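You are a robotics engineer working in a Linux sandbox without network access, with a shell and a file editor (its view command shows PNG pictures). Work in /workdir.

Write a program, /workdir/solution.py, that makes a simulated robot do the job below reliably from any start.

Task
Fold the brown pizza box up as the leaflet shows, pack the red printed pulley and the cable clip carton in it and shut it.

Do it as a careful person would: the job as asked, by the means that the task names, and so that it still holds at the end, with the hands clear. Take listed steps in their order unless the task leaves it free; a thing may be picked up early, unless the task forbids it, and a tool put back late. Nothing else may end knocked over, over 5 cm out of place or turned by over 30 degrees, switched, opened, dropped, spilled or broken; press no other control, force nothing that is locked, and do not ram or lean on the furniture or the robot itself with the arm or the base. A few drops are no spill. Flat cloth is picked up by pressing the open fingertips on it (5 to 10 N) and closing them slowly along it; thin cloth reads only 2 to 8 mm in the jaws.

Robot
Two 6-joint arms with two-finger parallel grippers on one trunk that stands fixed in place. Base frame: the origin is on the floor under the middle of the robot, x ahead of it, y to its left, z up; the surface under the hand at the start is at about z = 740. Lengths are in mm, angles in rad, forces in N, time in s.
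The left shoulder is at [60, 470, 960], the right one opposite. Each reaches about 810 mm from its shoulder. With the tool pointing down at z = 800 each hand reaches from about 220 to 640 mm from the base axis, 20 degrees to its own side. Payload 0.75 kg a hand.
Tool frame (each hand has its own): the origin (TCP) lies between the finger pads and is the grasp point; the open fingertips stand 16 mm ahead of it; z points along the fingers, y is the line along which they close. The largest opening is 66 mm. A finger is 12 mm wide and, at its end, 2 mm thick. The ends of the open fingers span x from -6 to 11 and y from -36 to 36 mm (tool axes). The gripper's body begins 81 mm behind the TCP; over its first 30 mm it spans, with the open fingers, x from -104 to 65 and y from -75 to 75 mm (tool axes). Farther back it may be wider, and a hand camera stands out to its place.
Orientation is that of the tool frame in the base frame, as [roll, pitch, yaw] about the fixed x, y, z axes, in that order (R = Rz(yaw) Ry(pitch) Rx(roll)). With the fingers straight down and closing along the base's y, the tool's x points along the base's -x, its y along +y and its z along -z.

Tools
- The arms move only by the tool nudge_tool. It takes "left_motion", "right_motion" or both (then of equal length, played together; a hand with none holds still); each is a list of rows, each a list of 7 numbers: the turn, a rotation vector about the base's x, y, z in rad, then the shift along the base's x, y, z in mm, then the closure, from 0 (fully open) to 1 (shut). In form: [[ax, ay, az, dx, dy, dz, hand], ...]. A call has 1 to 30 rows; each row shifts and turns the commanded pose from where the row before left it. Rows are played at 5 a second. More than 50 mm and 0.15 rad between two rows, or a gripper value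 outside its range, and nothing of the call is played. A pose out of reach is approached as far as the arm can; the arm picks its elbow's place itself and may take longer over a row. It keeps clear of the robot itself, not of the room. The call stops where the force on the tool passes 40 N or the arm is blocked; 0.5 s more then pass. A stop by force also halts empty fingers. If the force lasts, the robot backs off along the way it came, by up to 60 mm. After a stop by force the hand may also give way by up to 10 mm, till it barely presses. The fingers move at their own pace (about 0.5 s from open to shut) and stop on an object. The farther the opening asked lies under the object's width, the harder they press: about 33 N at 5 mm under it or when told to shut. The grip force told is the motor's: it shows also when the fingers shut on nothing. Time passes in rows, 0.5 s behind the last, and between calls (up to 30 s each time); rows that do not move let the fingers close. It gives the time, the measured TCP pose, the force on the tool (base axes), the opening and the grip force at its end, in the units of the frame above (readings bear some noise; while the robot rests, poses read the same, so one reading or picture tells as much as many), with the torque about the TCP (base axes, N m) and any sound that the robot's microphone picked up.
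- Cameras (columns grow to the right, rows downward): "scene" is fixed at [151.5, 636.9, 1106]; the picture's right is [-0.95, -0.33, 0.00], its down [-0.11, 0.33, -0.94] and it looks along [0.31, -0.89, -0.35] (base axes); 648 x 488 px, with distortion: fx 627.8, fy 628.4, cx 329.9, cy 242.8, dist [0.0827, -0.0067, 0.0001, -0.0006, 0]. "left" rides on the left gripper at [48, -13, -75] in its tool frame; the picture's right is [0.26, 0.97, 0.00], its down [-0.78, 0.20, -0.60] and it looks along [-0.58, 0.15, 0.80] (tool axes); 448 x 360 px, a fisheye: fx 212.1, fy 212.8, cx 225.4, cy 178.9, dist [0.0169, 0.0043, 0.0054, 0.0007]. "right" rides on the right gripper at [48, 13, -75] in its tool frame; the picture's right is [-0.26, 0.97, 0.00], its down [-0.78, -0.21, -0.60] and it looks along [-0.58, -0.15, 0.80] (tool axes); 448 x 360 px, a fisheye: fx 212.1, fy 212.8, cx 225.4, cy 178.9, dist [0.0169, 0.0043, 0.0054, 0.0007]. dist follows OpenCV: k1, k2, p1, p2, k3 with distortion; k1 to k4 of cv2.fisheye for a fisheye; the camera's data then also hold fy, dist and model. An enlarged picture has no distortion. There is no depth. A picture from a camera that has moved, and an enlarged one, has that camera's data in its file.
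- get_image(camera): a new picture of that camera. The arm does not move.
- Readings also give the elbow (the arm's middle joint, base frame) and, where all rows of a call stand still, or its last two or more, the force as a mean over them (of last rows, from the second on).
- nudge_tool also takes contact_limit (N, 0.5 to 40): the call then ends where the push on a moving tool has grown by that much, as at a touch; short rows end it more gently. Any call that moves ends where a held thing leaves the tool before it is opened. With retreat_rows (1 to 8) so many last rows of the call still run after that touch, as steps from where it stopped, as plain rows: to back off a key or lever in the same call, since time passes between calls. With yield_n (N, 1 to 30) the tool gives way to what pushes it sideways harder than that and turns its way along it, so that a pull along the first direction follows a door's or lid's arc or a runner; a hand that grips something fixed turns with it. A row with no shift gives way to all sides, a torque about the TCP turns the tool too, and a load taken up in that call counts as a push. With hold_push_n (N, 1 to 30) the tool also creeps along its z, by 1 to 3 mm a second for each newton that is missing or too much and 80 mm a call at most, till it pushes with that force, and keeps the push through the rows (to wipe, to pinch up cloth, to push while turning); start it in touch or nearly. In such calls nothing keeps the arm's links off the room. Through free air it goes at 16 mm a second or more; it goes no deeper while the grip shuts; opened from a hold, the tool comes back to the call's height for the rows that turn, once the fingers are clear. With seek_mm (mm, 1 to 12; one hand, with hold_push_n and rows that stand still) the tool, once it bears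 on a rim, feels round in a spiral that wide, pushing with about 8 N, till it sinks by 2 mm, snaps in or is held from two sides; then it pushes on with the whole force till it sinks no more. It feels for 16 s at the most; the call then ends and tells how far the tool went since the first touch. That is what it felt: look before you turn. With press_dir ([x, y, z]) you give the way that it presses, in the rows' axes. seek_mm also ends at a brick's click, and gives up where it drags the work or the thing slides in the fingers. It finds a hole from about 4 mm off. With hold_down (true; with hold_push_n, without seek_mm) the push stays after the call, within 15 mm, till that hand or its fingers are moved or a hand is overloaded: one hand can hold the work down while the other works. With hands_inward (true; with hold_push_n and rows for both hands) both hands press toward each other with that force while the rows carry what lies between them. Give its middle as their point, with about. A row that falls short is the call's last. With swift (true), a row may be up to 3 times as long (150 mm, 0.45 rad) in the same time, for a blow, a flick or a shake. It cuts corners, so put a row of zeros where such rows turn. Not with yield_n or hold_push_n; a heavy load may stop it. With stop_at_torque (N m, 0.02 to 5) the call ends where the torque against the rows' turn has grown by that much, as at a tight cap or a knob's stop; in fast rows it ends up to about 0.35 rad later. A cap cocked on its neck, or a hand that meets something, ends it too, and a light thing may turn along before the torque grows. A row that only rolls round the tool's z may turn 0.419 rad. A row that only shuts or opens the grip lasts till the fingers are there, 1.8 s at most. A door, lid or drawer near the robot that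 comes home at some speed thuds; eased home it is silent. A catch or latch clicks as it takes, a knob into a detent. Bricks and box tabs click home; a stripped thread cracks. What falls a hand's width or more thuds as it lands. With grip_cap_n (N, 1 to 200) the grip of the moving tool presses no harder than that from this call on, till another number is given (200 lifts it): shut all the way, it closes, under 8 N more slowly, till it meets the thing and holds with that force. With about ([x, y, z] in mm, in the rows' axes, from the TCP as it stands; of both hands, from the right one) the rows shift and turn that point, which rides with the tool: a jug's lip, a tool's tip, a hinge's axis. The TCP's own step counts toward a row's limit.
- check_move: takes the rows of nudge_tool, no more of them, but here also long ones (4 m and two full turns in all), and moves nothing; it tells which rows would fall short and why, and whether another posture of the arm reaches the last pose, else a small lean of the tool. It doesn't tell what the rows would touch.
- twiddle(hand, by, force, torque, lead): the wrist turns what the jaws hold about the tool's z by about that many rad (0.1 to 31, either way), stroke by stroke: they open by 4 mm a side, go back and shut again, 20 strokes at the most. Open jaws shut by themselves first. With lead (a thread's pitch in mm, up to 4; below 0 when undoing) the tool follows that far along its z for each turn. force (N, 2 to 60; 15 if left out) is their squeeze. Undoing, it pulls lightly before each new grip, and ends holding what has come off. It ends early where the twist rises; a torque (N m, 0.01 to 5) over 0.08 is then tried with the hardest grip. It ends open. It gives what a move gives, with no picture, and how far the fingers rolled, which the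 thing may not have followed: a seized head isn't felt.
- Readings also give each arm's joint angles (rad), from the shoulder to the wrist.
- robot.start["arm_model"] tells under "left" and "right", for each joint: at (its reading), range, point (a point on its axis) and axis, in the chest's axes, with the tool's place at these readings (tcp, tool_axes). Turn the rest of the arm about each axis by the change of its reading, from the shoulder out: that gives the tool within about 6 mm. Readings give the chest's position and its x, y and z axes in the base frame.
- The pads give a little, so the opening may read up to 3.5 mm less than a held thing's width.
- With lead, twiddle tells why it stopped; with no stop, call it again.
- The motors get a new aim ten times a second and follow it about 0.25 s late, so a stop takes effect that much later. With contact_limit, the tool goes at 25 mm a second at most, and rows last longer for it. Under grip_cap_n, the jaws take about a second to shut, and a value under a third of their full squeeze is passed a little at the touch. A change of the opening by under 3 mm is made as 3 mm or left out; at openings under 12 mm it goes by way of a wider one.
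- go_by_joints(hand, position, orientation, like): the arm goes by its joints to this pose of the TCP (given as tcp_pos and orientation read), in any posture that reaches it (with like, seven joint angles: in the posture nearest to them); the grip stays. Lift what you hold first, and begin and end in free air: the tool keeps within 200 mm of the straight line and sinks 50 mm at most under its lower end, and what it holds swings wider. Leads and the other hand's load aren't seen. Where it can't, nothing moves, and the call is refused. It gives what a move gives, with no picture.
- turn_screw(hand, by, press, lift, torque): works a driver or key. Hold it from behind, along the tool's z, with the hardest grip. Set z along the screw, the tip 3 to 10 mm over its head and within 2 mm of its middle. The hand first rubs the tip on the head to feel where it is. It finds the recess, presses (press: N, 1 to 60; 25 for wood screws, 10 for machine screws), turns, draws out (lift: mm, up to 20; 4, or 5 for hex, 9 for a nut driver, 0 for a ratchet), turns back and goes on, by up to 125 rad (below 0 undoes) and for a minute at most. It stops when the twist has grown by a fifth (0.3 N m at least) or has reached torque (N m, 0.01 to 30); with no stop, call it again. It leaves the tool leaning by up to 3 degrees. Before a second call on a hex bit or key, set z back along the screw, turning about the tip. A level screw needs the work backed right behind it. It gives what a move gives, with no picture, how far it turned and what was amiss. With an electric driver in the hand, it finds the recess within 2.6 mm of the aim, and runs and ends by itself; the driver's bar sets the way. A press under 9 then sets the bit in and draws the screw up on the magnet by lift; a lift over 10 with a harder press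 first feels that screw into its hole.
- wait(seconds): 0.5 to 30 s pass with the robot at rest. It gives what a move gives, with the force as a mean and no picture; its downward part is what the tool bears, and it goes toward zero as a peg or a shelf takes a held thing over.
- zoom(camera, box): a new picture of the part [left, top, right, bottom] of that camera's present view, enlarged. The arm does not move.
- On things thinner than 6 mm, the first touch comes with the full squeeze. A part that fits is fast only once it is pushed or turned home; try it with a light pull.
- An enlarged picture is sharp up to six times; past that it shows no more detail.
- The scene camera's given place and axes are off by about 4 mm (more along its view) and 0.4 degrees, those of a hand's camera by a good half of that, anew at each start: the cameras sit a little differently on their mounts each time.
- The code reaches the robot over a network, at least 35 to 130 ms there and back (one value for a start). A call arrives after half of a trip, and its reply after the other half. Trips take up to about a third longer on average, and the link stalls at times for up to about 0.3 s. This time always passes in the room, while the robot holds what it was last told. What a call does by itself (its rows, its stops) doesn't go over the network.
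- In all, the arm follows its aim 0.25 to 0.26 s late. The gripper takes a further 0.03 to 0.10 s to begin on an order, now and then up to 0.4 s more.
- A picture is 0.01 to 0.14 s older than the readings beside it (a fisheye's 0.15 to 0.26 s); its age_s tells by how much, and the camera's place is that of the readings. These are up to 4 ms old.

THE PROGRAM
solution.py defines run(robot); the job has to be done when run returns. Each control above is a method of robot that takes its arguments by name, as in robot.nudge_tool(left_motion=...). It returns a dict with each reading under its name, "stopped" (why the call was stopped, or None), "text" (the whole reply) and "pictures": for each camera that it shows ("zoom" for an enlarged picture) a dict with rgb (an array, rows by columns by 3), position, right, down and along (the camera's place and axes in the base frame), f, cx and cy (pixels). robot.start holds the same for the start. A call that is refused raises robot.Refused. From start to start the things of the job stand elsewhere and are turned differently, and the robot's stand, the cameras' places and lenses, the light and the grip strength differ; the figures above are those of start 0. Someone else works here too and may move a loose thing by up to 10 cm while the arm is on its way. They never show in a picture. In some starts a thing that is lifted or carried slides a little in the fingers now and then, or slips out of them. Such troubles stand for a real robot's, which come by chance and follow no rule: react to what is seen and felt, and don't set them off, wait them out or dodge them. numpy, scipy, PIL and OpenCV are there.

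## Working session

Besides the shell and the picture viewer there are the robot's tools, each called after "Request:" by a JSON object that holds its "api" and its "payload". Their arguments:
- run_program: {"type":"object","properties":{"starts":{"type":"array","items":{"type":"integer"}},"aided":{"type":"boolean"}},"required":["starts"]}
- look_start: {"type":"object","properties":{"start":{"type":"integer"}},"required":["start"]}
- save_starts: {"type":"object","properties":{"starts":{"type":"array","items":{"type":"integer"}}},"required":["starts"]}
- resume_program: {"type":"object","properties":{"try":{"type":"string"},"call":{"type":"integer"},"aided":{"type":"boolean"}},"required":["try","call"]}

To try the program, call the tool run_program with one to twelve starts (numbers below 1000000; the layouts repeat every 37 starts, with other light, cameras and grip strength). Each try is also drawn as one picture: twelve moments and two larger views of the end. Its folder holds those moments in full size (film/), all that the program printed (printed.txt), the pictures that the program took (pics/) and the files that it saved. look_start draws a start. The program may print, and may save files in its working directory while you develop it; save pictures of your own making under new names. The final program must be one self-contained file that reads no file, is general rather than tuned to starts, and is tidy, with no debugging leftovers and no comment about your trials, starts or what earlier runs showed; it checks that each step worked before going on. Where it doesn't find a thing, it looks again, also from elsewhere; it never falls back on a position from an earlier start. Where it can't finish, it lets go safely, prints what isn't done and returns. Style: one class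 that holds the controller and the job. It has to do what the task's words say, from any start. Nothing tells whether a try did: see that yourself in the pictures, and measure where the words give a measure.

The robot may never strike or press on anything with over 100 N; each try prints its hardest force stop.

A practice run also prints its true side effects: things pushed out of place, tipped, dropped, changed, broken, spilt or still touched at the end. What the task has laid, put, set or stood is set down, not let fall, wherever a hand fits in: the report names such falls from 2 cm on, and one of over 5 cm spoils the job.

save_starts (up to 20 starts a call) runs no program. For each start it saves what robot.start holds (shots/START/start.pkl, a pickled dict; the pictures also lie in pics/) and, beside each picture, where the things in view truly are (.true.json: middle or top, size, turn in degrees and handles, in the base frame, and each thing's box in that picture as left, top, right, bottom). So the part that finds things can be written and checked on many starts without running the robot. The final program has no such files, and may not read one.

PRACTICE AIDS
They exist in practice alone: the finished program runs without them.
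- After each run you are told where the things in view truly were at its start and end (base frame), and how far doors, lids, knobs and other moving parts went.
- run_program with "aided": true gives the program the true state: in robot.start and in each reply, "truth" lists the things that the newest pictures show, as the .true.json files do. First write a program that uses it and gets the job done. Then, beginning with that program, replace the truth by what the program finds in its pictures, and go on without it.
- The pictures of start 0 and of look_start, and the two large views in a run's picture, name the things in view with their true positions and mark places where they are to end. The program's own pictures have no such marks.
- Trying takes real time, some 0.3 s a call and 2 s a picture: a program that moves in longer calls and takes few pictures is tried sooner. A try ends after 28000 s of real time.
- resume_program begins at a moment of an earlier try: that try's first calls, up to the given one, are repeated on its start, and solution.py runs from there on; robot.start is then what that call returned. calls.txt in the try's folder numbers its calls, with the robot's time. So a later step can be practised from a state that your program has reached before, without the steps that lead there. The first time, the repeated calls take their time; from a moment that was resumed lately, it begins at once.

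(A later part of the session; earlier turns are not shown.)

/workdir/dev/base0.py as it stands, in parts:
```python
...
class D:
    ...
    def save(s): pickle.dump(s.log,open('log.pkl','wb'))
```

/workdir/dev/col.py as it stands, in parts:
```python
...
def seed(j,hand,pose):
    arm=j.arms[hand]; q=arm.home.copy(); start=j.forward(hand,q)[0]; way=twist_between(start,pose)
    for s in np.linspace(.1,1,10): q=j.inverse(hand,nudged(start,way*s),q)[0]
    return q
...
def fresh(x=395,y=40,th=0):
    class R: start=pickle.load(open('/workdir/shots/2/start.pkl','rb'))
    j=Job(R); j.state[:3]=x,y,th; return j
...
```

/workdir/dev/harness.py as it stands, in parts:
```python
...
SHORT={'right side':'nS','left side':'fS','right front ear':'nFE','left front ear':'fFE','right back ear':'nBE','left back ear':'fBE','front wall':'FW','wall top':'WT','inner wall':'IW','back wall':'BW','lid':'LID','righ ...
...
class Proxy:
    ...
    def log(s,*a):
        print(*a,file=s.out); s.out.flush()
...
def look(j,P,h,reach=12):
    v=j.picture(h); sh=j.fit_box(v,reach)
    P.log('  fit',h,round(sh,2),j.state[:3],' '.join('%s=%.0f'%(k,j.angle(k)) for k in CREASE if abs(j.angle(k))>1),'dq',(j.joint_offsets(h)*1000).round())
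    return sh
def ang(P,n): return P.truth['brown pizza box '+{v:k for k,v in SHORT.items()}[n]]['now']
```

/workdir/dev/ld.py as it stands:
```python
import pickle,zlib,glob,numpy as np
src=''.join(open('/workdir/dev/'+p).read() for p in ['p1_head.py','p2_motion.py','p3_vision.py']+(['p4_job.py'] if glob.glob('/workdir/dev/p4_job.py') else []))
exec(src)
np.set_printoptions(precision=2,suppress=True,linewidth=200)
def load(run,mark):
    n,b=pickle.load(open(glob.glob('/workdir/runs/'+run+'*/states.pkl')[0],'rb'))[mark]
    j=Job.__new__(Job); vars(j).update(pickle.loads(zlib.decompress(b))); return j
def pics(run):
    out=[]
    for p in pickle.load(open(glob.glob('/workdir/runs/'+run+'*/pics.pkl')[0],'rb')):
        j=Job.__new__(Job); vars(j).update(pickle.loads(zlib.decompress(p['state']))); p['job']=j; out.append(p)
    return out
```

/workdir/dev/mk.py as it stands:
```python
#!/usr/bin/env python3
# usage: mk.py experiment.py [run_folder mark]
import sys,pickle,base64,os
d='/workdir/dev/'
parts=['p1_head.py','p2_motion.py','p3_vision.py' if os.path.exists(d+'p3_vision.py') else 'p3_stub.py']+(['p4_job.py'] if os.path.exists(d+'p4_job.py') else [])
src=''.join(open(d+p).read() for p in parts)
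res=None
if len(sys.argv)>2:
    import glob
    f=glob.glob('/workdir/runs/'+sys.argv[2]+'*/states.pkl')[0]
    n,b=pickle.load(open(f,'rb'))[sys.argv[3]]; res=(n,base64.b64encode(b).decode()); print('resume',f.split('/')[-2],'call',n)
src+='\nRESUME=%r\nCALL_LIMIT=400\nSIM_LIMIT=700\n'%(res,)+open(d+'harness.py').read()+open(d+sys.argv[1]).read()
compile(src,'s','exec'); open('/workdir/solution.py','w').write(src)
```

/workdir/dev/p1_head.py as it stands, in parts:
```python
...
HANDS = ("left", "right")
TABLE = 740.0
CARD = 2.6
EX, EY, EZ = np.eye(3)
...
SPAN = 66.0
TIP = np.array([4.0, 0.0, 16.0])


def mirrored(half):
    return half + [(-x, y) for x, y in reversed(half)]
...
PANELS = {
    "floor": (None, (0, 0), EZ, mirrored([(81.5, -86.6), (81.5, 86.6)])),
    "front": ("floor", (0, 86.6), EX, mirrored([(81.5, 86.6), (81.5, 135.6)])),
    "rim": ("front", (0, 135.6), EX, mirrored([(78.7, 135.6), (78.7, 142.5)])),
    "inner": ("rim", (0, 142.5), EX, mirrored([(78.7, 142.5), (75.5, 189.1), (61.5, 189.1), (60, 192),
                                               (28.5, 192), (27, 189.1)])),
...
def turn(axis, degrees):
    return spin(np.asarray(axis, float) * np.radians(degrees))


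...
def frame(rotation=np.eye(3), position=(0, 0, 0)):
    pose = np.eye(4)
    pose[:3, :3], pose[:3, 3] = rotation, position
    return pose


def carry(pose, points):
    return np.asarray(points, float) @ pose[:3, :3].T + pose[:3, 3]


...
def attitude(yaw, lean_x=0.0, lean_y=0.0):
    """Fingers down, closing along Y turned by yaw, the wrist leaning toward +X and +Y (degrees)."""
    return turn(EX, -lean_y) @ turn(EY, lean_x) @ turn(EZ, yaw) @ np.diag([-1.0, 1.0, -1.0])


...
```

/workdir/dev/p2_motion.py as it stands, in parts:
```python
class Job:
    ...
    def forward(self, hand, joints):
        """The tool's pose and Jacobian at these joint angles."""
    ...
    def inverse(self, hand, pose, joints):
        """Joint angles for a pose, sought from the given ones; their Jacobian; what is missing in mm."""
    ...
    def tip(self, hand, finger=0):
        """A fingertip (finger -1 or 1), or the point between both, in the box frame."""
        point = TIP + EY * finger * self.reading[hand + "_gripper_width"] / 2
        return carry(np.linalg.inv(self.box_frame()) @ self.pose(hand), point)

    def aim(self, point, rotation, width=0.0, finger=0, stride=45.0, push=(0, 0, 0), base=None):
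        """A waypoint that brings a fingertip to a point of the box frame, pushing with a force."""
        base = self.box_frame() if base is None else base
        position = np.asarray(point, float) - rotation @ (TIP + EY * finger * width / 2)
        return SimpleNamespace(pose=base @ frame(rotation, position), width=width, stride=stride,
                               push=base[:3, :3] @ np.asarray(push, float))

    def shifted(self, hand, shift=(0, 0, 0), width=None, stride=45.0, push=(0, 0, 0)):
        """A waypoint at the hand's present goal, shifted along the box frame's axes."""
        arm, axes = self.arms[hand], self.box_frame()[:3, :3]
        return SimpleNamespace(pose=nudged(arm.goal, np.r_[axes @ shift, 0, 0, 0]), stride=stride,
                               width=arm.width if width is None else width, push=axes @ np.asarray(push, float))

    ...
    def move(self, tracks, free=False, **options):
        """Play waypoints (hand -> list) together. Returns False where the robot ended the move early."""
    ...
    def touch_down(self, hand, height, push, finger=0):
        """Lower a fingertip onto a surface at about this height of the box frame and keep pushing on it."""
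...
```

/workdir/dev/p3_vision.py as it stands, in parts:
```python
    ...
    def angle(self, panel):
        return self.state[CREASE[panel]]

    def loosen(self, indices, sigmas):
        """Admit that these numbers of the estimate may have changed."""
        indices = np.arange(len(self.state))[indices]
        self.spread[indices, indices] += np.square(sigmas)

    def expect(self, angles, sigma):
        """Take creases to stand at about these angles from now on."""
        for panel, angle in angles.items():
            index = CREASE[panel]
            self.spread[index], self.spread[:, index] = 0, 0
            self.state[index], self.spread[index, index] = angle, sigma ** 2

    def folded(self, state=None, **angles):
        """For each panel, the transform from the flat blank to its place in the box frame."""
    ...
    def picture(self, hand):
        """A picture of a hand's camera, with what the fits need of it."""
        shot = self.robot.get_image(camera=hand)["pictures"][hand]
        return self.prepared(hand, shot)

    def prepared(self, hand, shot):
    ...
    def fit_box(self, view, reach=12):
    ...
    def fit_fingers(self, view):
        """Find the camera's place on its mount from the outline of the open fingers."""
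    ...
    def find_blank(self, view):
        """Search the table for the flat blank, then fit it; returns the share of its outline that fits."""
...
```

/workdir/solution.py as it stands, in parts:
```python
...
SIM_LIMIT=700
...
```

Request:
{"api": "run_program", "payload": {"starts": [2,39], "aided": true}}

```text
start 2: the program ran to its end; ended at 40 s after 32 calls; force stops 0; side effects: order box is still touched; order box right side is still touched; picture: runs/023_start2/film.png
truly, at the start (base frame, mm): brown pizza box middle [416.0, 74.0, 741.0], turned -180.0 degrees; red printed pulley middle [619.0, -61.0, 748.0], turned 167.0 degrees; brown pizza box inside top [416.0, 72.0, 743.0], turned -180.0 degrees; cable clip carton middle [584.0, 223.0, 748.0], turned 111.0 degrees; purple bed glue middle [287.0, -635.0, 787.0], turned -90.0 degrees; bed cleaner bottle middle [350.0, -590.0, 789.0], turned -90.0 degrees; red oil bottle middle [287.0, -700.0, 784.0], turned -90.0 degrees; orange dusting brush middle [287.0, -765.0, 782.0], turned -90.0 degrees; brown pizza box inner wall middle [415.0, 240.0, 741.0], turned to 0.0 degrees (shut 90.0, open 0.0); brown pizza box wall top middle [415.0, 213.0, 741.0], turned to -0.0 degrees (shut 90.0, open 0.0); brown pizza box front wall middle [415.0, 185.0, 741.0], turned to -0.0 degrees (shut 90.0, open 0.0); red scrap tray middle [505.0, 395.0, 754.0], turned -90.0 degrees; brown pizza box left front ear middle [521.0, 187.0, 741.0], turned to -0.0 degrees (shut 90.0, open 0.0); brown pizza box right front ear middle [309.0, 186.0, 741.0], turned to -0.0 degrees (shut 90.0, open 0.0); teal caddy middle [495.0, -491.0, 757.0], turned -90.0 degrees; white carrying handle middle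 [325.0, -445.0, 790.0], turned 0.0 degrees
truly, at the end (base frame, mm): brown pizza box middle [424.0, 75.0, 744.0], turned 179.0 degrees; red printed pulley middle [619.0, -61.0, 748.0], turned 167.0 degrees; brown pizza box inside top [424.0, 73.0, 745.0], turned 179.0 degrees; cable clip carton middle [584.0, 223.0, 748.0], turned 111.0 degrees; brown pizza box right side middle [356.0, 76.0, 767.0], turned to 121.9 degrees (shut 90.0, open 0.0); brown pizza box right front ear middle [357.0, 188.0, 767.0], turned to 0.0 degrees (shut 90.0, open 0.0); brown pizza box front wall middle [425.0, 186.0, 744.0], turned to 0.1 degrees (shut 90.0, open 0.0); brown pizza box wall top middle [425.0, 214.0, 744.0], turned to -0.0 degrees (shut 90.0, open 0.0); brown pizza box right back ear middle [355.0, -35.0, 767.0], turned to -0.0 degrees (shut 90.0, open 0.0); brown pizza box back wall middle [423.0, -36.0, 744.0], turned to 0.4 degrees (shut 90.0, open 0.0); brown pizza box lid middle [422.0, -142.0, 745.0], turned to 0.3 degrees (shut 90.0, open 0.0); brown pizza box inner wall middle [426.0, 241.0, 744.0], turned to -0.0 degrees (shut 90.0, open 0.0); brown pizza box left side middle [530.0, 74.0, 741.0], turned to 1.7 degrees (shut 90.0, open 0.0); brown pizza box right lid wing middle [326.0, -145.0, 748.0], turned to 0.0 degrees (shut 90.0, open 0.0); brown pizza box left lid wing middle [518.0, -147.0, 742.0], turned to 0.2 degrees (shut 90.0, open 0.0); brown pizza box lid flap middle [421.0, -244.0, 746.0], turned to 0.0 degrees (shut 90.0, open 0.0)
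truly, parts that move: brown pizza box inner wall turns from 90 (shut) to 0 (open) degrees: 0 at the start, 0 to 0 on the way, -0 at the end; brown pizza box wall top turns from 90 (shut) to 0 (open) degrees: -0 at the start, -0 to -0 on the way, -0 at the end; brown pizza box front wall turns from 90 (shut) to 0 (open) degrees: -0 at the start, -0 to 0.1 on the way, 0.1 at the end; brown pizza box left front ear turns from 90 (shut) to 0 (open) degrees: -0 at the start, -0 to -0 on the way, 0 at the end; brown pizza box right front ear turns from 90 (shut) to 0 (open) degrees: -0 at the start, -0 to -0 on the way, 0 at the end; brown pizza box lid turns from 90 (shut) to 0 (open) degrees: 0 at the start, -0.1 to 0.3 on the way, 0.3 at the end; brown pizza box right lid wing turns from 90 (shut) to 0 (open) degrees: 0 at the start, 0 to 0 on the way, 0 at the end; brown pizza box lid flap turns from 90 (shut) to 0 (open) degrees: 0 at the start, 0 to 0 on the way, 0 at the end
EXC Trouble("the left hand can't reach [357.  99. 761.]")

start 39: the program ran to its end; ended at 40 s after 32 calls; force stops 0; side effects: order box is still touched; order box right side is still touched; picture: runs/023_start39/film.png
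truly, at the start (base frame, mm): brown pizza box middle [416.0, 74.0, 741.0], turned -180.0 degrees; red printed pulley middle [619.0, -61.0, 748.0], turned 167.0 degrees; brown pizza box inside top [416.0, 72.0, 743.0], turned -180.0 degrees; cable clip carton middle [584.0, 223.0, 748.0], turned 111.0 degrees; brown pizza box wall top middle [415.0, 213.0, 741.0], turned to -0.0 degrees (shut 90.0, open 0.0); brown pizza box inner wall middle [415.0, 240.0, 741.0], turned to 0.0 degrees (shut 90.0, open 0.0); brown pizza box front wall middle [415.0, 185.0, 741.0], turned to -0.0 degrees (shut 90.0, open 0.0); purple bed glue middle [287.0, -635.0, 787.0], turned -90.0 degrees; bed cleaner bottle middle [350.0, -590.0, 789.0], turned -90.0 degrees; brown pizza box right front ear middle [309.0, 185.0, 741.0], turned to -0.0 degrees (shut 90.0, open 0.0); red oil bottle middle [287.0, -700.0, 784.0], turned -90.0 degrees; orange dusting brush middle [287.0, -765.0, 782.0], turned -90.0 degrees; brown pizza box left front ear middle [521.0, 187.0, 741.0], turned to -0.0 degrees (shut 90.0, open 0.0); brown pizza box right side middle [310.0, 73.0, 741.0], turned to 0.0 degrees (shut 90.0, open 0.0); brown pizza box left side middle [522.0, 74.0, 741.0], turned to 0.0 degrees (shut 90.0, open 0.0); red scrap tray middle [505.0, 395.0, 754.0], turned -90.0 degrees
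truly, at the end (base frame, mm): brown pizza box middle [430.0, 78.0, 742.0], turned 179.0 degrees; red printed pulley middle [619.0, -61.0, 748.0], turned 167.0 degrees; brown pizza box inside top [430.0, 77.0, 743.0], turned 179.0 degrees; cable clip carton middle [584.0, 223.0, 748.0], turned 111.0 degrees; brown pizza box right side middle [364.0, 79.0, 761.0], turned to 130.9 degrees (shut 90.0, open 0.0); brown pizza box right front ear middle [366.0, 192.0, 761.0], turned to 0.0 degrees (shut 90.0, open 0.0); brown pizza box front wall middle [431.0, 190.0, 742.0], turned to 0.2 degrees (shut 90.0, open 0.0); brown pizza box wall top middle [432.0, 217.0, 743.0], turned to -0.0 degrees (shut 90.0, open 0.0); brown pizza box right back ear middle [363.0, -32.0, 760.0], turned to 0.1 degrees (shut 90.0, open 0.0); brown pizza box inner wall middle [432.0, 245.0, 743.0], turned to -0.0 degrees (shut 90.0, open 0.0); brown pizza box back wall middle [428.0, -33.0, 742.0], turned to 0.2 degrees (shut 90.0, open 0.0); brown pizza box lid middle [426.0, -139.0, 742.0], turned to -0.0 degrees (shut 90.0, open 0.0); brown pizza box left side middle [536.0, 77.0, 742.0], turned to 0.9 degrees (shut 90.0, open 0.0); brown pizza box right lid wing middle [330.0, -141.0, 742.0], turned to 0.1 degrees (shut 90.0, open 0.0); brown pizza box left lid wing middle [522.0, -144.0, 742.0], turned to 0.4 degrees (shut 90.0, open 0.0); brown pizza box lid flap middle [425.0, -240.0, 742.0], turned to 0.0 degrees (shut 90.0, open 0.0)
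truly, parts that move: brown pizza box wall top turns from 90 (shut) to 0 (open) degrees: -0 at the start, -0 to -0 on the way, -0 at the end; brown pizza box inner wall turns from 90 (shut) to 0 (open) degrees: 0 at the start, 0 to 0 on the way, -0 at the end; brown pizza box front wall turns from 90 (shut) to 0 (open) degrees: -0 at the start, -0 to 0.2 on the way, 0.2 at the end; brown pizza box right front ear turns from 90 (shut) to 0 (open) degrees: -0 at the start, -0 to -0 on the way, 0 at the end; brown pizza box left front ear turns from 90 (shut) to 0 (open) degrees: -0 at the start, -0 to -0 on the way, 0 at the end; brown pizza box right side turns from 90 (shut) to 0 (open) degrees: 0 at the start, 0 to 130.9 on the way, 130.9 at the end; brown pizza box left side turns from 90 (shut) to 0 (open) degrees: 0 at the start, 0 to 0.9 on the way, 0.9 at the end; brown pizza box lid turns from 90 (shut) to 0 (open) degrees: 0 at the start, -0.1 to 0.2 on the way, -0 at the end
EXC Trouble("the left hand can't reach [364. 102. 761.]")
```

```bash
cd /workdir; W=200 ./lgs 023 42 | grep -v " pic " 
```

```text
/workdir/runs/023_start2
#11 12s L tip[-119.8 19.3 11.7] lag[-1.6 0.7 -0.5] F[-2.1 2.6 2.1] w35 box[417 75 741] 0 
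#12 14s L tip[-118 18.8 6.6] lag[0.2 0 2.5] F[-7.5 11.3 17.8] w36 box[417 75 741] 0 
#13 15s L tip[-117.8 19.4 6.6] lag[0.2 0.5 0.1] F[0.3 0.1 -0.5] w35 box[417 75 741] 0 
#14 17s L tip[-109.9 21.3 7.5] lag[3.8 2.4 0.8] F[-22.8 3.8 10.9] w40 R tip[20.8 11.3 6.1] lag[0.2 1.1 0.1] F[13.3 -2.1 27.8] w0 box[417 75 741] 0 
#15 18s L tip[-108.7 23.2 10.5] lag[4.4 4.1 -4.1] F[-18.8 -0.9 -5.1] w40 box[418 76 741] 0 nS=3.9
#16 20s L tip[-106.3 23.1 22.9] lag[4.8 4.1 -3.2] F[-20 0 -3.] w40 box[418 76 741] 0 nS=19.0
#17 21s L tip[-96.8 23.3 40] lag[10.5 4.5 5.6] F[-20.9 5.7 8.4] w39 box[418 76 741] 0 nS=42.1
#18 22s L tip[-56.4 24.2 57.3] lag[45.3 5.9 21.4] F[-4.3 -3.7 10.8] w35 box[418 76 741] 0 nS=98.2
#19 23s L tip[-47.9 30 55.4] lag[49.1 11.5 18.4] F[-3.3 -2 8.2] w35 box[418 76 741] 0 nS=109.9
#20 24s L tip[-48.1 37.6 48.7] lag[46.8 18.8 9.8] F[-1.8 -1.8 -0.4] w36 box[418 76 741] 0 nS=111.4
#21 26s L tip[-42.9 39.1 46.3] lag[39.7 20.1 7.5] F[-6.3 2.3 1.9] w36 box[418 76 741] 0 nS=118.9
#22 27s L tip[-22.9 46.3 46.4] lag[47.6 27.3 7.5] F[-2.3 2.8 0.7] w35 box[417 76 741] 0 nS=87.4
#23 28s L tip[-11.3 48.6 46.2] lag[49.2 29.6 7.3] F[-4.2 2.8 0.7] w35 box[417 76 741] 0 nS=65.2
#24 30s L tip[-110.2 17.1 74.4] lag[2.7 -1.8 0.2] F[1.7 -1.5 -3.6] w35 R tip[17.7 7.1 55.3] lag[-2.9 -3 -10.5] F[2 1.8 -2.5] w0 box[417 75 741] 0 nS=49.7
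#25 32s L tip[-22.3 36.6 117.3] lag[7.5 6.1 -2.8] F[-3.4 5 -0.1] w66 R tip[2.1 -200 149.5] lag[2.1 -0.1 -0.6] F[3.5 2.7 -1.7] w66 box[417 75 741] 0 nS=49.7
 fit left 1.0 [414.9 72.8 -0.4] near wall=50 dq [6 -1 -4 9 -4 -43.]
== mark f0 call 27
#28 34s L tip[-96.8 30.6 17.8] lag[-0.3 0.4 1.5] F[0.8 0 1] w48 box[417 75 741] 0 nS=49.7
#29 35s L tip[-97.2 30.1 4.6] lag[-0.6 0 -0.8] F[1 -0.3 1.8] w42 box[417 75 741] 0 nS=49.7
#30 37s L tip[-78.7 31.2 16.8] lag[1.4 1.2 -0.1] F[-2.7 3.7 0.6] w3 box[418 74 749] -1 t3 nS=84.6
#31 39s L tip[-74.2 31.7 12.6] lag[0 1.6 -1.5] F[-4.3 3.7 2.1] w3 box[422 75 746] -1 t2 nS=105.3 fS=1.0
#32 40s L tip[-72.5 30.4 10.7] lag[-1.9 0.2 -0.5] F[-7.3 4.5 3.6] w4 box[424 75 744] -1 t2 nS=121.9 fS=1.7
Traceback (most recent call last):
 File "solution.py", line 621, in run
 try: experiment(j,P)
 ~~~~~~~~~~^^^^^
 File "solution.py", line 652, in experiment
 j.fork('near')
 ~~~~~~^^^^^^^^
 File "solution.py", line 568, in fork
 self.move({"left": [at(last, lean, -5) for lean in leans]})
 ~~~~~~~~~^^^^^^^^^^^^^^^^^^^^^^^^^^^^^^^^^^^^^^^^^^^^^^^^^^
 File "solution.py", line 259, in move
 rows = {hand: self.rows_for(hand, waypoints) for hand, waypoints in tracks.items()}
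 ~~~~~~~~~~~~~^^^^^^^^^^^^^^^^^
 File "solution.py", line 244, in rows_for
 raise Trouble(f"the {hand} hand can't reach {pose[:3, 3].round()}")
<run_path>.Trouble: the left hand can't reach [357 99 761.]

/workdir/runs/023_start39
#11 12s L tip[-115.8 19.9 13.4] lag[2.4 1.1 1.2] F[-1.3 2.5 2.1] w35 box[418 76 741] 0 
#12 13s L tip[-114.6 17.7 8.9] lag[3.5 -1 4.8] F[-6.3 11.1 20.6] w35 box[418 76 741] 0 
#13 14s L tip[-115.1 17.8 8.9] lag[-0.4 0.1 0] F[-0.6 0.6 -0.6] w35 box[418 76 741] 0 
#14 16s L tip[-112 19.6 9.2] lag[1.7 0.9 0.3] F[-19 -3.6 0.3] w38 R tip[19.4 13.4 6.8] lag[0.6 1.5 0.2] F[6.3 -9.1 24.9] w0 box[418 76 741] 0 
#15 18s L tip[-108.6 23.7 12.8] lag[4.5 4.8 -4.1] F[-17.2 -2.7 -5.4] w38 box[421 77 741] -1 nS=4.0
#16 19s L tip[-105.4 24.3 26.2] lag[5.6 5.3 -1.8] F[-19.9 -2.3 -3.1] w38 box[422 78 741] -1 nS=20.7
#17 21s L tip[-97.4 24.2 41.2] lag[9.9 5.4 5.7] F[-21.7 4.8 7.5] w38 box[422 78 741] -1 nS=40.4
#18 22s L tip[-92 24 46.4] lag[10.4 5.3 9.4] F[-24.8 9.2 18.1] w38 box[422 78 741] -1 nS=49.1
#19 23s L tip[-55.2 25.9 60] lag[41.8 7.7 20.8] F[-4.2 -3.8 11.2] w35 box[422 78 741] -1 nS=98.0
#20 24s L tip[-44.1 37.8 57.8] lag[50.6 19.3 16.5] F[-3.2 0 2.6] w35 box[422 78 741] -1 nS=110.6
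#21 26s L tip[-35.7 38.5 54.1] lag[46.6 19.8 13] F[-4 -0.3 5.7] w35 box[422 78 741] -1 nS=120.5
#22 27s L tip[-20.2 50.7 47.5] lag[50.3 31.7 6.4] F[-3.1 3.3 0.4] w35 box[422 78 741] -1 nS=64.5
#23 28s L tip[-12 50.9 47.9] lag[48.4 31.9 6.6] F[-3.8 3.2 1.3] w35 box[422 78 741] -1 nS=62.9
#24 30s L tip[-108.5 17.1 74.3] lag[4.4 -1.7 0.1] F[1.8 -2.4 -3.4] w35 R tip[17.7 9.6 59] lag[-1.1 -2.2 -7.5] F[5.3 5.4 -2.3] w0 box[421 77 741] -1 nS=47.9
#25 32s L tip[-20.6 34.3 115.8] lag[9.2 3.9 -4.2] F[-3.8 4.3 -0.4] w66 R tip[4.1 -202.5 150.3] lag[4 -2.5 0.3] F[3.5 2.7 -2] w66 box[421 77 741] -1 nS=47.9
 fit left 1.0 [420.9 74 -1.5] near wall=48 dq [7 -5 -6 8 -2 -42.]
== mark f0 call 27
#28 34s L tip[-97.4 27.6 15.1] lag[-0.3 -2.4 -1.3] F[0.6 -0.8 1.3] w49 box[421 77 741] -1 nS=47.9
#29 35s L tip[-98.7 32.6 7.4] lag[-1.5 2.5 2.1] F[0.6 -0.8 2.7] w43 box[421 77 741] -1 nS=47.9
#30 37s L tip[-79.1 32.7 18.4] lag[1 2.6 0.6] F[-2.3 4.5 1.5] w2 box[423 77 747] -1 t3 nS=87.5 fS=0.7 BW=-0.5
#31 39s L tip[-72.5 34.6 13.5] lag[1.3 4.4 -1.3] F[-6 4.8 2.6] w2 box[428 79 744] -1 t1 nS=112.0 fS=0.8
#32 40s L tip[-69.7 33.6 8.8] lag[0.3 3.4 -3] F[-6.5 5 2.5] w2 box[430 78 742] -1 nS=130.9 fS=0.9
Traceback (most recent call last):
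 File "solution.py", line 621, in run
 try: experiment(j,P)
 ~~~~~~~~~~^^^^^
 File "solution.py", line 652, in experiment
 j.fork('near')
 ~~~~~~^^^^^^^^
 File "solution.py", line 568, in fork
 self.move({"left": [at(last, lean, -5) for lean in leans]})
 ~~~~~~~~~^^^^^^^^^^^^^^^^^^^^^^^^^^^^^^^^^^^^^^^^^^^^^^^^^^
 File "solution.py", line 259, in move
 rows = {hand: self.rows_for(hand, waypoints) for hand, waypoints in tracks.items()}
 ~~~~~~~~~~~~~^^^^^^^^^^^^^^^^^
 File "solution.py", line 244, in rows_for
 raise Trouble(f"the {hand} hand can't reach {pose[:3, 3].round()}")
<run_path>.Trouble: the left hand can't reach [364 102 761.]

06:07:34
```

```bash
cd /workdir/dev
cat >> p4_job.py <<'EOF'

    def on(self, panel, point, angle, rotation, width=0.0, finger=0, force=0.0, gap=1.2, stride=45.0):
        """A waypoint that brings a fingertip behind a point of a panel folded to this angle."""
        pose = self.folded(**{panel: angle})[panel]
        return self.aim(carry(pose, (*point, -gap)), rotation, width, finger, stride, force * pose[:3, 2])
EOF
cat > e9.py <<'EOF'
CALL_LIMIT=110; SIM_LIMIT=200
def experiment(j,P):
    R=attitude(-90,-10,18); brace=attitude(-90,0,-40)
    j.move({'left':[j.aim((-140,25,90),R),j.on('near wall',(-119,20),45,R,gap=25)],'right':[j.aim((20,10,z),brace) for z in (60,14)]},free=True)
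    j.touch_down('right',CARD,22)
    rest=50
    for peak in (80,100,120,140,155,165):
        j.move({'left':[j.on('near wall',(-119,20),a,R,force=f) for a,f in zip(np.linspace(rest,peak,6),np.linspace(0,6,6))]})
        for k in range(2):
            j.move({'left':[j.on('near wall',(-119,20),peak+k,R,force=6+k)]})
        a=j.arms['left']; J=j.forward('left',a.joints)[1]
        P.log('PEAK',peak,ang(P,'nS'),'T',j.reading['left_ft_torque'])
        j.move({'left':[j.on('near wall',(-119,20),a,R,force=f) for a,f in zip(np.linspace(peak,peak*.6-22,6),(6,4,2,0,0,0))]})
        rest=ang(P,'nS'); j.reading=P.wait(seconds=3)
        P.log('REST',rest,ang(P,'nS'))
    j.move({'left':[j.shifted('left',(0,0,60)),j.aim((-30,30,120),attitude(-90,0,5),66)]},free=True)
    j.picture('left'); j.picture('right')
EOF
./mk.py e9.py 023_start2 f0
```

```text
resume 023_start2 call 27
```

Request:
{"api": "resume_program", "payload": {"try": "023_start2", "call": 27, "aided": true}}

```text
start 2: the program ran to its end; ended at 93 s after 36 calls; force stops 0; side effects: order box is still touched; picture: runs/024_start2/film.png
truly, at the start (base frame, mm): brown pizza box middle [416.0, 74.0, 741.0], turned -180.0 degrees; red printed pulley middle [619.0, -61.0, 748.0], turned 167.0 degrees; brown pizza box inside top [416.0, 72.0, 743.0], turned -180.0 degrees; cable clip carton middle [584.0, 223.0, 748.0], turned 111.0 degrees; purple bed glue middle [287.0, -635.0, 787.0], turned -90.0 degrees; bed cleaner bottle middle [350.0, -590.0, 789.0], turned -90.0 degrees; red oil bottle middle [287.0, -700.0, 784.0], turned -90.0 degrees; orange dusting brush middle [287.0, -765.0, 782.0], turned -90.0 degrees; brown pizza box inner wall middle [415.0, 240.0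, 741.0], turned to 0.0 degrees (shut 90.0, open 0.0); brown pizza box wall top middle [415.0, 213.0, 741.0], turned to -0.0 degrees (shut 90.0, open 0.0); brown pizza box front wall middle [415.0, 185.0, 741.0], turned to -0.0 degrees (shut 90.0, open 0.0); red scrap tray middle [505.0, 395.0, 754.0], turned -90.0 degrees; brown pizza box left front ear middle [521.0, 187.0, 741.0], turned to -0.0 degrees (shut 90.0, open 0.0); brown pizza box right front ear middle [309.0, 186.0, 741.0], turned to -0.0 degrees (shut 90.0, open 0.0); teal caddy middle [495.0, -491.0, 757.0], turned -90.0 degrees; white carrying handle middle [325.0, -445.0, 790.0], turned 0.0 degrees
truly, at the end (base frame, mm): brown pizza box middle [419.0, 77.0, 741.0], turned 180.0 degrees; red printed pulley middle [619.0, -61.0, 748.0], turned 167.0 degrees; brown pizza box inside top [419.0, 75.0, 743.0], turned 180.0 degrees; cable clip carton middle [584.0, 223.0, 748.0], turned 111.0 degrees; brown pizza box left side middle [525.0, 76.0, 742.0], turned to 0.1 degrees (shut 90.0, open 0.0); brown pizza box right side middle [338.0, 77.0, 766.0], turned to 91.6 degrees (shut 90.0, open 0.0); brown pizza box front wall middle [419.0, 188.0, 742.0], turned to 0.0 degrees (shut 90.0, open 0.0); brown pizza box back wall middle [418.0, -34.0, 741.0], turned to 0.1 degrees (shut 90.0, open 0.0); brown pizza box wall top middle [419.0, 216.0, 742.0], turned to -0.0 degrees (shut 90.0, open 0.0); brown pizza box left back ear middle [524.0, -35.0, 742.0], turned to 0.1 degrees (shut 90.0, open 0.0); brown pizza box left front ear middle [525.0, 189.0, 742.0], turned to 0.0 degrees (shut 90.0, open 0.0); brown pizza box right front ear middle [320.0, 183.0, 767.0], turned to -38.8 degrees (shut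 90.0, open 0.0); brown pizza box right back ear middle [320.0, -27.0, 766.0], turned to -38.8 degrees (shut 90.0, open 0.0); brown pizza box inner wall middle [420.0, 243.0, 742.0], turned to -0.0 degrees (shut 90.0, open 0.0); brown pizza box lid middle [417.0, -140.0, 742.0], turned to -0.1 degrees (shut 90.0, open 0.0); brown pizza box left lid wing middle [513.0, -144.0, 742.0], turned to 0.0 degrees (shut 90.0, open 0.0)
truly, parts that move: brown pizza box inner wall turns from 90 (shut) to 0 (open) degrees: 0 at the start, 0 to 0 on the way, -0 at the end; brown pizza box wall top turns from 90 (shut) to 0 (open) degrees: -0 at the start, -0 to -0 on the way, -0 at the end; brown pizza box front wall turns from 90 (shut) to 0 (open) degrees: -0 at the start, -0 to -0 on the way, 0 at the end; brown pizza box left front ear turns from 90 (shut) to 0 (open) degrees: -0 at the start, -0 to -0 on the way, 0 at the end; brown pizza box right front ear turns from 90 (shut) to 0 (open) degrees: -0 at the start, -77.4 to -0 on the way, -38.8 at the end; brown pizza box lid turns from 90 (shut) to 0 (open) degrees: 0 at the start, -0.1 to 0 on the way, -0.1 at the end; brown pizza box right lid wing turns from 90 (shut) to 0 (open) degrees: 0 at the start, 0 to 0 on the way, 0 at the end; brown pizza box lid flap turns from 90 (shut) to 0 (open) degrees: 0 at the start, 0 to 0 on the way, 0 at the end
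```

```bash
cd /workdir; W=130 ./lgs 024 60 | grep -v " R tip" 
```

```text
/workdir/runs/024_start2
#31 38s L tip[-81 24.2 40] lag[9.3 4.3 2.2] F[-4.7 2.9 -0.4] w0 box[418 77 741] 0 nS=93.8
#32 39s L tip[-80.9 24.4 40.2] lag[9.5 4.4 2.4] F[-4.1 2.8 0.4] w0 box[418 77 741] 0 nS=94.0
#33 40s L tip[-78.8 24.7 40.6] lag[10.9 4.7 2.6] F[-4.6 2.8 0.2] w0 box[418 77 741] 0 nS=95.9
PEAK 80 95.9 T [-0.1, -0.09, -0.03]
#34 42s L tip[-117.7 19.7 16.4] lag[-1.4 -0.2 1] F[0 -0.6 2] w0 box[418 77 741] 0 nS=65.2
REST 65.2 65.2
#36 48s L tip[-71.6 24.4 38.4] lag[5.8 4.3 -0.3] F[-5.6 2.8 2.1] w0 box[418 77 741] 0 nS=105.8
#37 48s L tip[-71.4 24.5 38.4] lag[6 4.4 -0.3] F[-5 1.8 1.1] w0 box[418 77 741] 0 nS=106.1
#38 49s L tip[-69.6 25.4 38.8] lag[7.2 5.3 0.2] F[-5.6 1.4 1.7] w0 box[418 77 741] 0 nS=108.8
PEAK 100 108.8 T [0.09, 0.13, 0.02]
#39 51s L tip[-112.9 20.1 23.7] lag[-0.3 0.3 1.3] F[0.3 -1.6 0.8] w0 box[418 77 741] 0 nS=65.2
REST 65.2 65.2
#41 56s L tip[-63.4 22.7 34] lag[1.5 2.6 -1] F[-5.9 2.5 2.4] w0 box[418 77 741] 0 nS=121.2
#42 57s L tip[-63 22.8 33.8] lag[1.9 2.7 -1.2] F[-6.1 2 2.8] w0 box[418 77 741] 0 nS=121.8
#43 58s L tip[-60.8 24.6 33.1] lag[3.6 4.5 -1.6] F[-5.8 2.4 2.8] w0 box[418 77 741] 0 nS=125.5
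PEAK 120 125.5 T [-0.06, 0.05, 0.04]
#44 60s L tip[-108 20.9 28.9] lag[-0.5 1 0.5] F[1.2 -0.6 1.3] w0 box[418 77 741] 0 nS=67.9
REST 67.9 67.8
#46 66s L tip[-55 21.5 27.6] lag[-0.6 1.5 0.3] F[-9.7 6.3 10.6] w0 box[418 77 741] 0 nS=137.7 nFE=-4.3 nBE=-4.3
#47 66s L tip[-54.5 21.7 27] lag[-0.1 1.6 -0.3] F[-7.8 4 8.5] w0 box[418 77 741] 0 nS=139.2 nFE=-9.3 nBE=-9.3
#48 67s L tip[-54.2 21.7 26.6] lag[-0.2 1.7 -0.3] F[-7.4 3.6 8.9] w0 box[418 77 741] 0 nS=140.0 nFE=-11.0 nBE=-11.0
PEAK 140 140.0 T [0.12, 0.1, 0]
#49 69s L tip[-101.6 20.8 32.9] lag[-0.3 0.8 -0.3] F[3 -3.7 -2.5] w0 box[418 77 741] 0 nS=77.3 nFE=-0.7 nBE=-0.5
REST 77.3 77.2
#51 75s L tip[-52.5 20.7 24.2] lag[-3.8 0.7 4.8] F[-15.5 14.9 25.6] w0 box[418 77 741] 0 nS=143.8 nFE=-16.0 nBE=-15.9
#52 75s L tip[-50.6 20.8 22] lag[-2 0.8 2.6] F[-9.2 8.7 18.6] w0 box[418 77 741] 0 nS=149.0 nFE=-34.1 nBE=-34.0
#53 76s L tip[-49.2 21.1 19.6] lag[-0.9 1.1 0.8] F[-7.2 5.3 15.1] w0 box[418 77 741] 0 nS=153.6 nFE=-52.1 nBE=-52.1
PEAK 155 153.6 T [0.2, 0.11, -0.03]
#54 78s L tip[-96.4 20 35.1] lag[-0.3 -0 -0.8] F[3.7 -3.1 -2.7] w0 box[418 77 741] 0 nS=85.7 nFE=-27.3 nBE=-27.3
REST 85.7 85.5
#56 84s L tip[-49.6 20.6 17.5] lag[-3.5 0.6 4.1] F[-9.6 8.3 19.8] w0 box[418 77 741] 0 nS=156.5 nFE=-60.3 nBE=-60.3
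#57 84s L tip[-48.7 20.7 15.4] lag[-2.7 0.7 2] F[-9.8 8.7 18.8] w0 box[418 77 741] 0 nS=160.4 nFE=-76.0 nBE=-76.0
#58 85s L tip[-48.5 20.6 15.2] lag[-2.7 0.6 2.4] F[-10.7 10.4 21.4] w0 box[419 77 741] 0 nS=160.7 nFE=-77.4 nBE=-77.3
PEAK 165 160.7 T [0.34, 0.12, 0.01]
#59 87s L tip[-92.9 20.1 37.2] lag[-0.5 0.2 -0] F[2.7 -3.3 -2.3] w0 box[419 77 741] 0 nS=91.8 nFE=-38.8 nBE=-38.8
REST 91.8 91.6
#61 92s L tip[-25.2 35.4 118.2] lag[4.6 5 -1.8] F[-4.6 3.6 -0.1] w66 box[419 77 741] 0 nS=91.6 nFE=-38.8 nBE=-38.8
#62 pic left box[419 77 741] 0 nS=91.6 nFE=-38.8 nBE=-38.8
#63 pic right box[419 77 741] 0 nS=91.6 nFE=-38.8 nBE=-38.8
06:12:34
```

```bash
cd /workdir
python3 - <<'EOF'
import json,glob
for s in range(20):
    T={}
    for f in glob.glob(f'/workdir/shots/{s}/**/*.true.json',recursive=True):
        d=json.load(open(f))
        for t in (d if isinstance(d,list) else d.get('things',d)): T[t['name']]=t
    g=lambda n:([round(v) for v in T[n].get('centre',T[n].get('top'))[:2]] if n in T else None)
    print(s,'box',g('brown pizza box'),'pul',g('red printed pulley'),'cart',g('cable clip carton'),'tray',g('red scrap tray'),'caddy',g('teal caddy'),'handle',g('white carrying handle'))
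    if s==0: print(T['red scrap tray'],T['teal caddy'],T['white carrying handle'])
EOF
ls runs/024_start2/pics | head
```

```text
0 box [380, -54] pul [580, 16] cart [602, -98] tray [455, 345] caddy None handle None
033_left.json
033_left.png
078_left.json
078_left.png
079_right.json
079_right.pngTraceback (most recent call last):
  File "<stdin>", line 9, in <module>
KeyError: 'teal caddy'
```

```bash
cd /workdir; python3 - <<'EOF'
import json,glob
for s in range(20):
    T={}
    for f in glob.glob(f'/workdir/shots/{s}/**/*.true.json',recursive=True):
        d=json.load(open(f))
        for t in (d if isinstance(d,list) else d.get('things',d)): T[t['name']]=t
    g=lambda n:([round(v) for v in T[n].get('centre',T[n].get('top'))[:2]] if n in T else None)
    print(s,'box',g('brown pizza box'),'pul',g('red printed pulley'),'cart',g('cable clip carton'),'tray',g('red scrap tray'),'caddy',g('teal caddy'))
    if s==2: print(T['red scrap tray'],T['teal caddy'],T['white carrying handle'])
EOF
python3 -c "
from PIL import Image
import glob
f=sorted(glob.glob('/workdir/runs/023_start2/pics/*.png')); print(f)
a=[Image.open(x) for x in (f[3],'/workdir/runs/024_start2/pics/078_left.png')]
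m=Image.new('RGB',(896,360)); [m.paste(i,(448*k,0)) for k,i in enumerate(a)]; m.resize((1344,540)).save('m1.png')"
```

```text
0 box [380, -54] pul [580, 16] cart [602, -98] tray [455, 345] caddy None
1 box [387, 10] pul [596, -76] cart [587, 59] tray [455, 295] caddy None
2 box [416, 74] pul [619, -61] cart [584, 223] tray [505, 395] caddy [495, -491]
{'name': 'red scrap tray', 'centre': [505.0, 395.0, 754.0], 'size': [80.0, 120.0, 28.0], 'yaw': -90.0, 'tilt': 0, 'foot_top_z': [740.0, 768.0], 'box': [246, 99, 319, 181]} {'name': 'teal caddy', 'centre': [495.0, -491.0, 757.0], 'size': [252.0, 180.0, 34.0], 'yaw': -90.0, 'tilt': 0, 'foot_top_z': [740.0, 774.0]} {'name': 'white carrying handle', 'centre': [325.0, -445.0, 790.0], 'size': [6.0, 172.0, 92.0], 'yaw': 0.0, 'tilt': 0, 'foot_top_z': [744.0, 836.0]}
3 box [376, -2] pul [544, -101] cart [568, 125] tray None caddy None
4 box [362, 58] pul [605, 107] cart [595, -26] tray None caddy None
5 box [385, 95] pul [557, 130] cart [542, -112] tray None caddy None
6 box [424, -28] pul [646, 85] cart [628, -110] tray None caddy None
7 box [439, 204] pul [644, 136] cart [635, -68] tray [505, 495] caddy [495, -391]
8 box [337, -21] pul [575, 106] cart [531, -121] tray None caddy None
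9 box [393, 12] pul [570, -9] cart [612, -105] tray [455, 295] caddy None
10 box [323, -103] pul [548, 37] cart [538, -215] tray [455, 295] caddy None
11 box [378, -65] pul [586, 10] cart [575, 118] tray None caddy None
12 box [372, 20] pul [637, 84] cart [573, -159] tray None caddy None
13 box [344, -58] pul [570, 86] cart [559, -170] tray None caddy None
14 box [377, -5] pul [580, -26] cart [594, 150] tray None caddy None
15 box [356, 87] pul [573, 210] cart [570, -207] tray None caddy None
16 box [378, -6] pul [574, 167] cart [568, -115] tray None caddy None
17 box [317, -13] pul [581, -8] cart [585, 87] tray None caddy None
18 box [454, -110] pul [565, 172] cart [669, -176] tray None caddy [495, -541]
19 box [386, 16] pul [573, 145] cart [609, 235] tray [455, 395] caddy None
['/workdir/runs/023_start2/pics/000_left.png', '/workdir/runs/023_start2/pics/000_right.png', '/workdir/runs/023_start2/pics/000_scene.png', '/workdir/runs/023_start2/pics/002_left.png', '/workdir/runs/023_start2/pics/003_right.png', '/workdir/runs/023_start2/pics/006_left.png', '/workdir/runs/023_start2/pics/007_right.png', '/workdir/runs/023_start2/pics/011_left.png', '/workdir/runs/023_start2/pics/031_left.png', '/workdir/runs/023_start2/pics/032_left.png']
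```

View /workdir/m1.png

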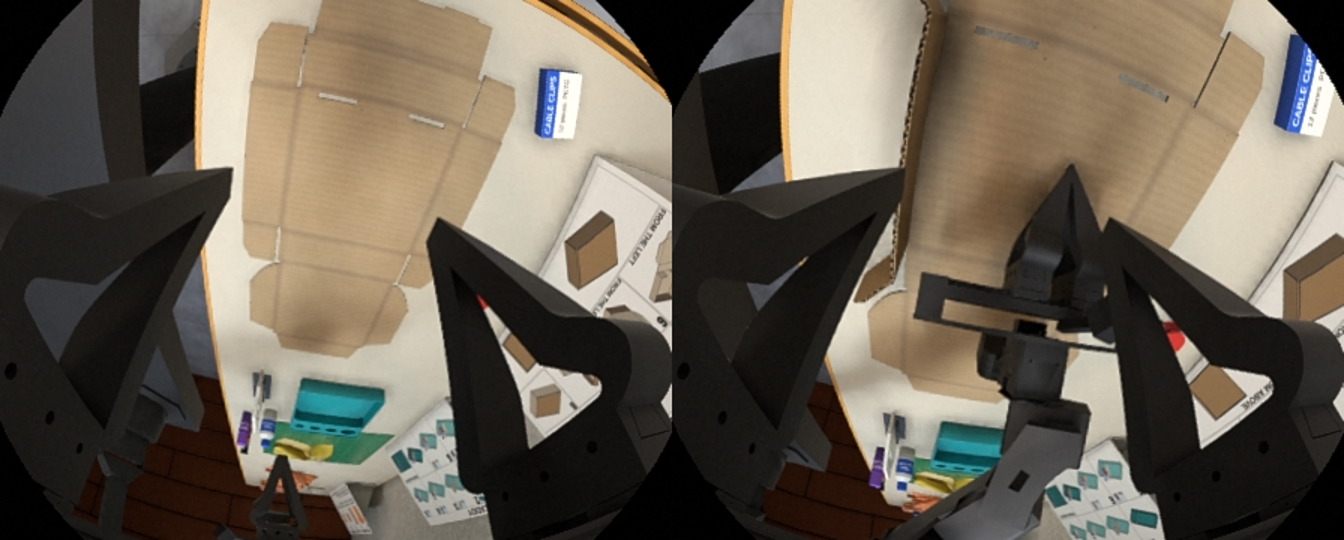

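```bash
cd /workdir/dev
cat > p4_job.py <<'EOF'

    # ------------------------------------------------------------------ folding

    def hold(self, hand, point, rotation):
        """Press the card onto the table with a shut hand."""
        self.move({hand: [self.aim((*point, z), rotation) for z in (75, 14)]}, free=True)
        self.touch_down(hand, CARD, HOLD)

    def let_go(self, hand):
        self.move({hand: [self.shifted(hand), self.shifted(hand, (0, 0, 75))]})

    def bend(self, panel, hand, level, rotation, peak):
        """Catch a panel's free edge with one open finger, break its crease and bend it over to the peak angle."""
        holder, (_, crease, axis, outline) = OTHER[hand], PANELS[panel]
        out = np.cross(EZ, axis)
        root = np.array([*crease, 0]) * np.abs(out) + level * np.abs(axis)
        length, finger = (np.array(outline) @ out[:2]).max() - root @ out, np.sign(rotation[:, 1] @ out)
        first = np.radians(self.angle(panel))

        def at(reach, z, inward=0.0, down=0.0, stride=45.0):
            return self.aim(root + reach * out + z * EZ, rotation, SPAN, finger, stride, -inward * out - down * EZ)

        def brace(force):
            return self.shifted(holder, push=force * out - HOLD * EZ)

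        edge, ground = length * np.cos(first), max(length * np.sin(first) - 9, 0)
        self.move({hand: [at(edge + 8, 75), at(edge + 8, ground + 14)]}, free=True)
        self.loosen(slice(0, 3), [2, 2, 0.7])
        self.fit_box(self.picture(hand))
        self.move({hand: [at(edge + 5, max(ground, 8))]}, free=True)
        if first < np.radians(25):
            ground = ground or self.touch_down(hand, 0, 4, finger)
            shares = (0.2, 0.4, 0.7, 1)
            self.move({hand: [at(edge, ground, SHOVE * share, 4) for share in shares],
                       holder: [brace(0.7 * SHOVE * (share - 0.2)) for share in shares]})
            start, lift = self.tip(hand, finger), 0.0
            for share in (0.16, 0.33, 0.5, 0.63, 0.72, 0.78, 0.78):
                height = max(length * (share - np.sin(first)), 0)
                self.move({hand: [at(edge - 0.4 * length * share ** 3, ground + height + lift, SHOVE, 0, 2.5)]})
                moved = self.tip(hand, finger) - start
                lift = np.clip(lift + 0.7 * (height - moved[2]), -6, 12)
                if -moved @ out > edge - 0.4 * length:
                    break
            first = np.radians(100)
        radius = length - 11
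        angles = np.linspace(first, np.radians(peak), 7)
        self.move({hand: [at(radius * np.cos(a) + 2.5 * np.sin(a), 1.3 + radius * np.sin(a) - 2.5 * np.cos(a),
                             3 * np.sin(a), -3 * np.cos(a)) for a in angles],
                   holder: [brace(0)]})
        self.move({hand: [self.shifted(hand, 12 * EZ + 12 * out), self.shifted(hand, 45 * EZ + 25 * out)]})

    def roll(self, ear, hand, peak):
        """Pinch a standing ear from above and turn it inward about its crease."""
        wall, (_, crease, axis, _) = PANELS[ear][:3][0], PANELS[ear]
        side, end = np.sign(crease[1]), np.sign(PANELS[wall][1][0])
        first, yaw = self.angle(ear), ROLL_FROM[ear]

        def at(angle, width, rise=0.0, tilt=84):
            pose = self.folded(**{wall: tilt, ear: angle})[ear]
            rotation = turn(EY, end * (90 - tilt)) @ attitude(yaw + side * end * angle)
            return self.aim(carry(pose, (end * 115, side * (83.3 + 26), CARD / 2)) + rise * EZ, rotation, width)

        leaning = self.angle(wall)
        self.move({hand: [at(first, 40, 50, leaning), at(first, 40, 0, leaning)]}, free=True)
        self.move({hand: [at(first, 0, 0, leaning)] * 2 + [at(a, 0) for a in np.linspace(first, peak, 16)]})
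        self.move({hand: [at(a, 0) for a in np.linspace(peak, 90, 6)] + [at(90, 30)] * 2 + [at(90, 30, 50)]})
EOF
python3 - <<'EOF'
s=open('p1_head.py').read()
s=s.replace('''TABLE = 740.0
''','''OTHER = {"left": "right", "right": "left"}
TABLE = 740.0
''').replace('''TIP = np.array([4.0, 0.0, 16.0])
''','''TIP = np.array([4.0, 0.0, 16.0])
HOLD, SHOVE = 22.0, 21.0
ROLL_FROM = {"near front ear": 90, "far front ear": -90, "near back ear": -90, "far back ear": 90}
''')
open('p1_head.py','w').write(s)
s=open('harness.py').read()
s+='''
NAMES={'nS':'near wall','fS':'far wall','nFE':'near front ear','fFE':'far front ear','nBE':'near back ear','fBE':'far back ear','FW':'front','WT':'rim','IW':'inner','BW':'back','LID':'lid','nW':'near wing','fW':'far wing','FL':'flap'}
def opening(j,P):
    for h in HANDS: j.fit_fingers(j.prepared(h,j.reading['pictures'][h]))
    W=frame(position=(0,0,TABLE))
    j.move({'left':[j.aim((380,170,230),attitude(-90,0,5),66,base=W)],'right':[j.aim((380,-150,230),attitude(0,0,-15),66,base=W)]},free=True)
    j.find_blank(j.picture('left')); look(j,P,'right',28)
def cheat(j,P,h,sig=(3,3,1)):
    v=j.picture(h)
    j.expect({n:ang(P,k) for k,n in NAMES.items() if 'brown pizza box '+{v:k for k,v in SHORT.items()}[k] in P.truth},1.5); j.loosen(slice(0,3),sig)
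    sh=j.fit_box(v,12); P.log('  fit',h,round(sh,2),j.state[:3])
'''
open('harness.py','w').write(s)
EOF
cat > t3.py <<'EOF'
from col import *
j=fresh(385,40)
for ear,h in (('near front ear','left'),('far front ear','left'),('near back ear','right'),('far back ear','right')):
    wall=PANELS[ear][0]; side=np.sign(PANELS[ear][1][1]); end=np.sign(PANELS[wall][1][0])
    for y0 in (90,-90):
        q=None; out=[]
        for a in np.linspace(0,150,11):
            pose=j.folded(**{wall:84,ear:a})[ear]; R=turn(EY,end*6)@attitude(y0+side*end*a)
            wp=j.aim(carry(pose,(end*115,side*109,1.3)),R,0)
            q=j.inverse(h,wp.pose,seed(j,h,wp.pose) if q is None else q)[0]
            if a in(0,150): out.append((q.round(2),round(np.linalg.norm(carry(wp.pose,(0,0,-200))-(60,470*(1 if h=='left' else -1),960))),round(abs(R[:,1]@pose[:3,2]),2)))
        print(ear,y0,*out)
EOF
python3 t3.py
```

```text
near front ear 90 (array([ 0.97,  0.43,  1.96, -0.13,  0.7 ,  2.64]), 386, np.float64(1.0)) (array([ 1.01,  0.56,  1.71, -0.12,  0.82,  0.05]), 440, np.float64(1.0))
near front ear -90 (array([ 0.98,  0.45,  1.93, -0.13,  0.71, -0.49]), 392, np.float64(1.0)) (array([ 1.01,  0.54,  1.75, -0.12,  0.8 , -3.09]), 432, np.float64(1.0))
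far front ear 90 (array([0.63, 0.84, 1.16, 0.07, 1.22, 2.18]), 537, np.float64(1.0)) (array([0.73, 0.94, 0.97, 0.07, 1.31, 4.9 ]), 561, np.float64(1.0))
far front ear -90 (array([ 0.64,  0.86,  1.12,  0.07,  1.24, -0.95]), 542, np.float64(1.0)) (array([0.71, 0.93, 0.99, 0.07, 1.3 , 1.74]), 559, np.float64(1.0))
near back ear 90 (array([ 1.08,  0.61,  1.61, -0.12,  0.87, -0.42]), 461, np.float64(1.0)) (array([ 1.1 ,  0.72,  1.39, -0.11,  0.98, -3.03]), 501, np.float64(1.0))
near back ear -90 (array([ 1.07,  0.59,  1.65, -0.12,  0.85,  2.72]), 454, np.float64(1.0)) (array([ 1.1 ,  0.75,  1.34, -0.11,  1.01,  0.11]), 509, np.float64(1.0))
far back ear 90 (array([ 0.75,  1.12,  0.6 ,  0.07,  1.49, -0.83]), 593, np.float64(1.0)) (array([0.81, 1.3 , 0.25, 0.08, 1.67, 1.86]), 614, np.float64(1.0))
far back ear -90 (array([0.74, 1.08, 0.68, 0.07, 1.45, 2.3 ]), 588, np.float64(1.0)) (array([ 0.83,  1.45, -0.06,  0.08,  1.82,  5.03]), 617, np.float64(1.0))
```

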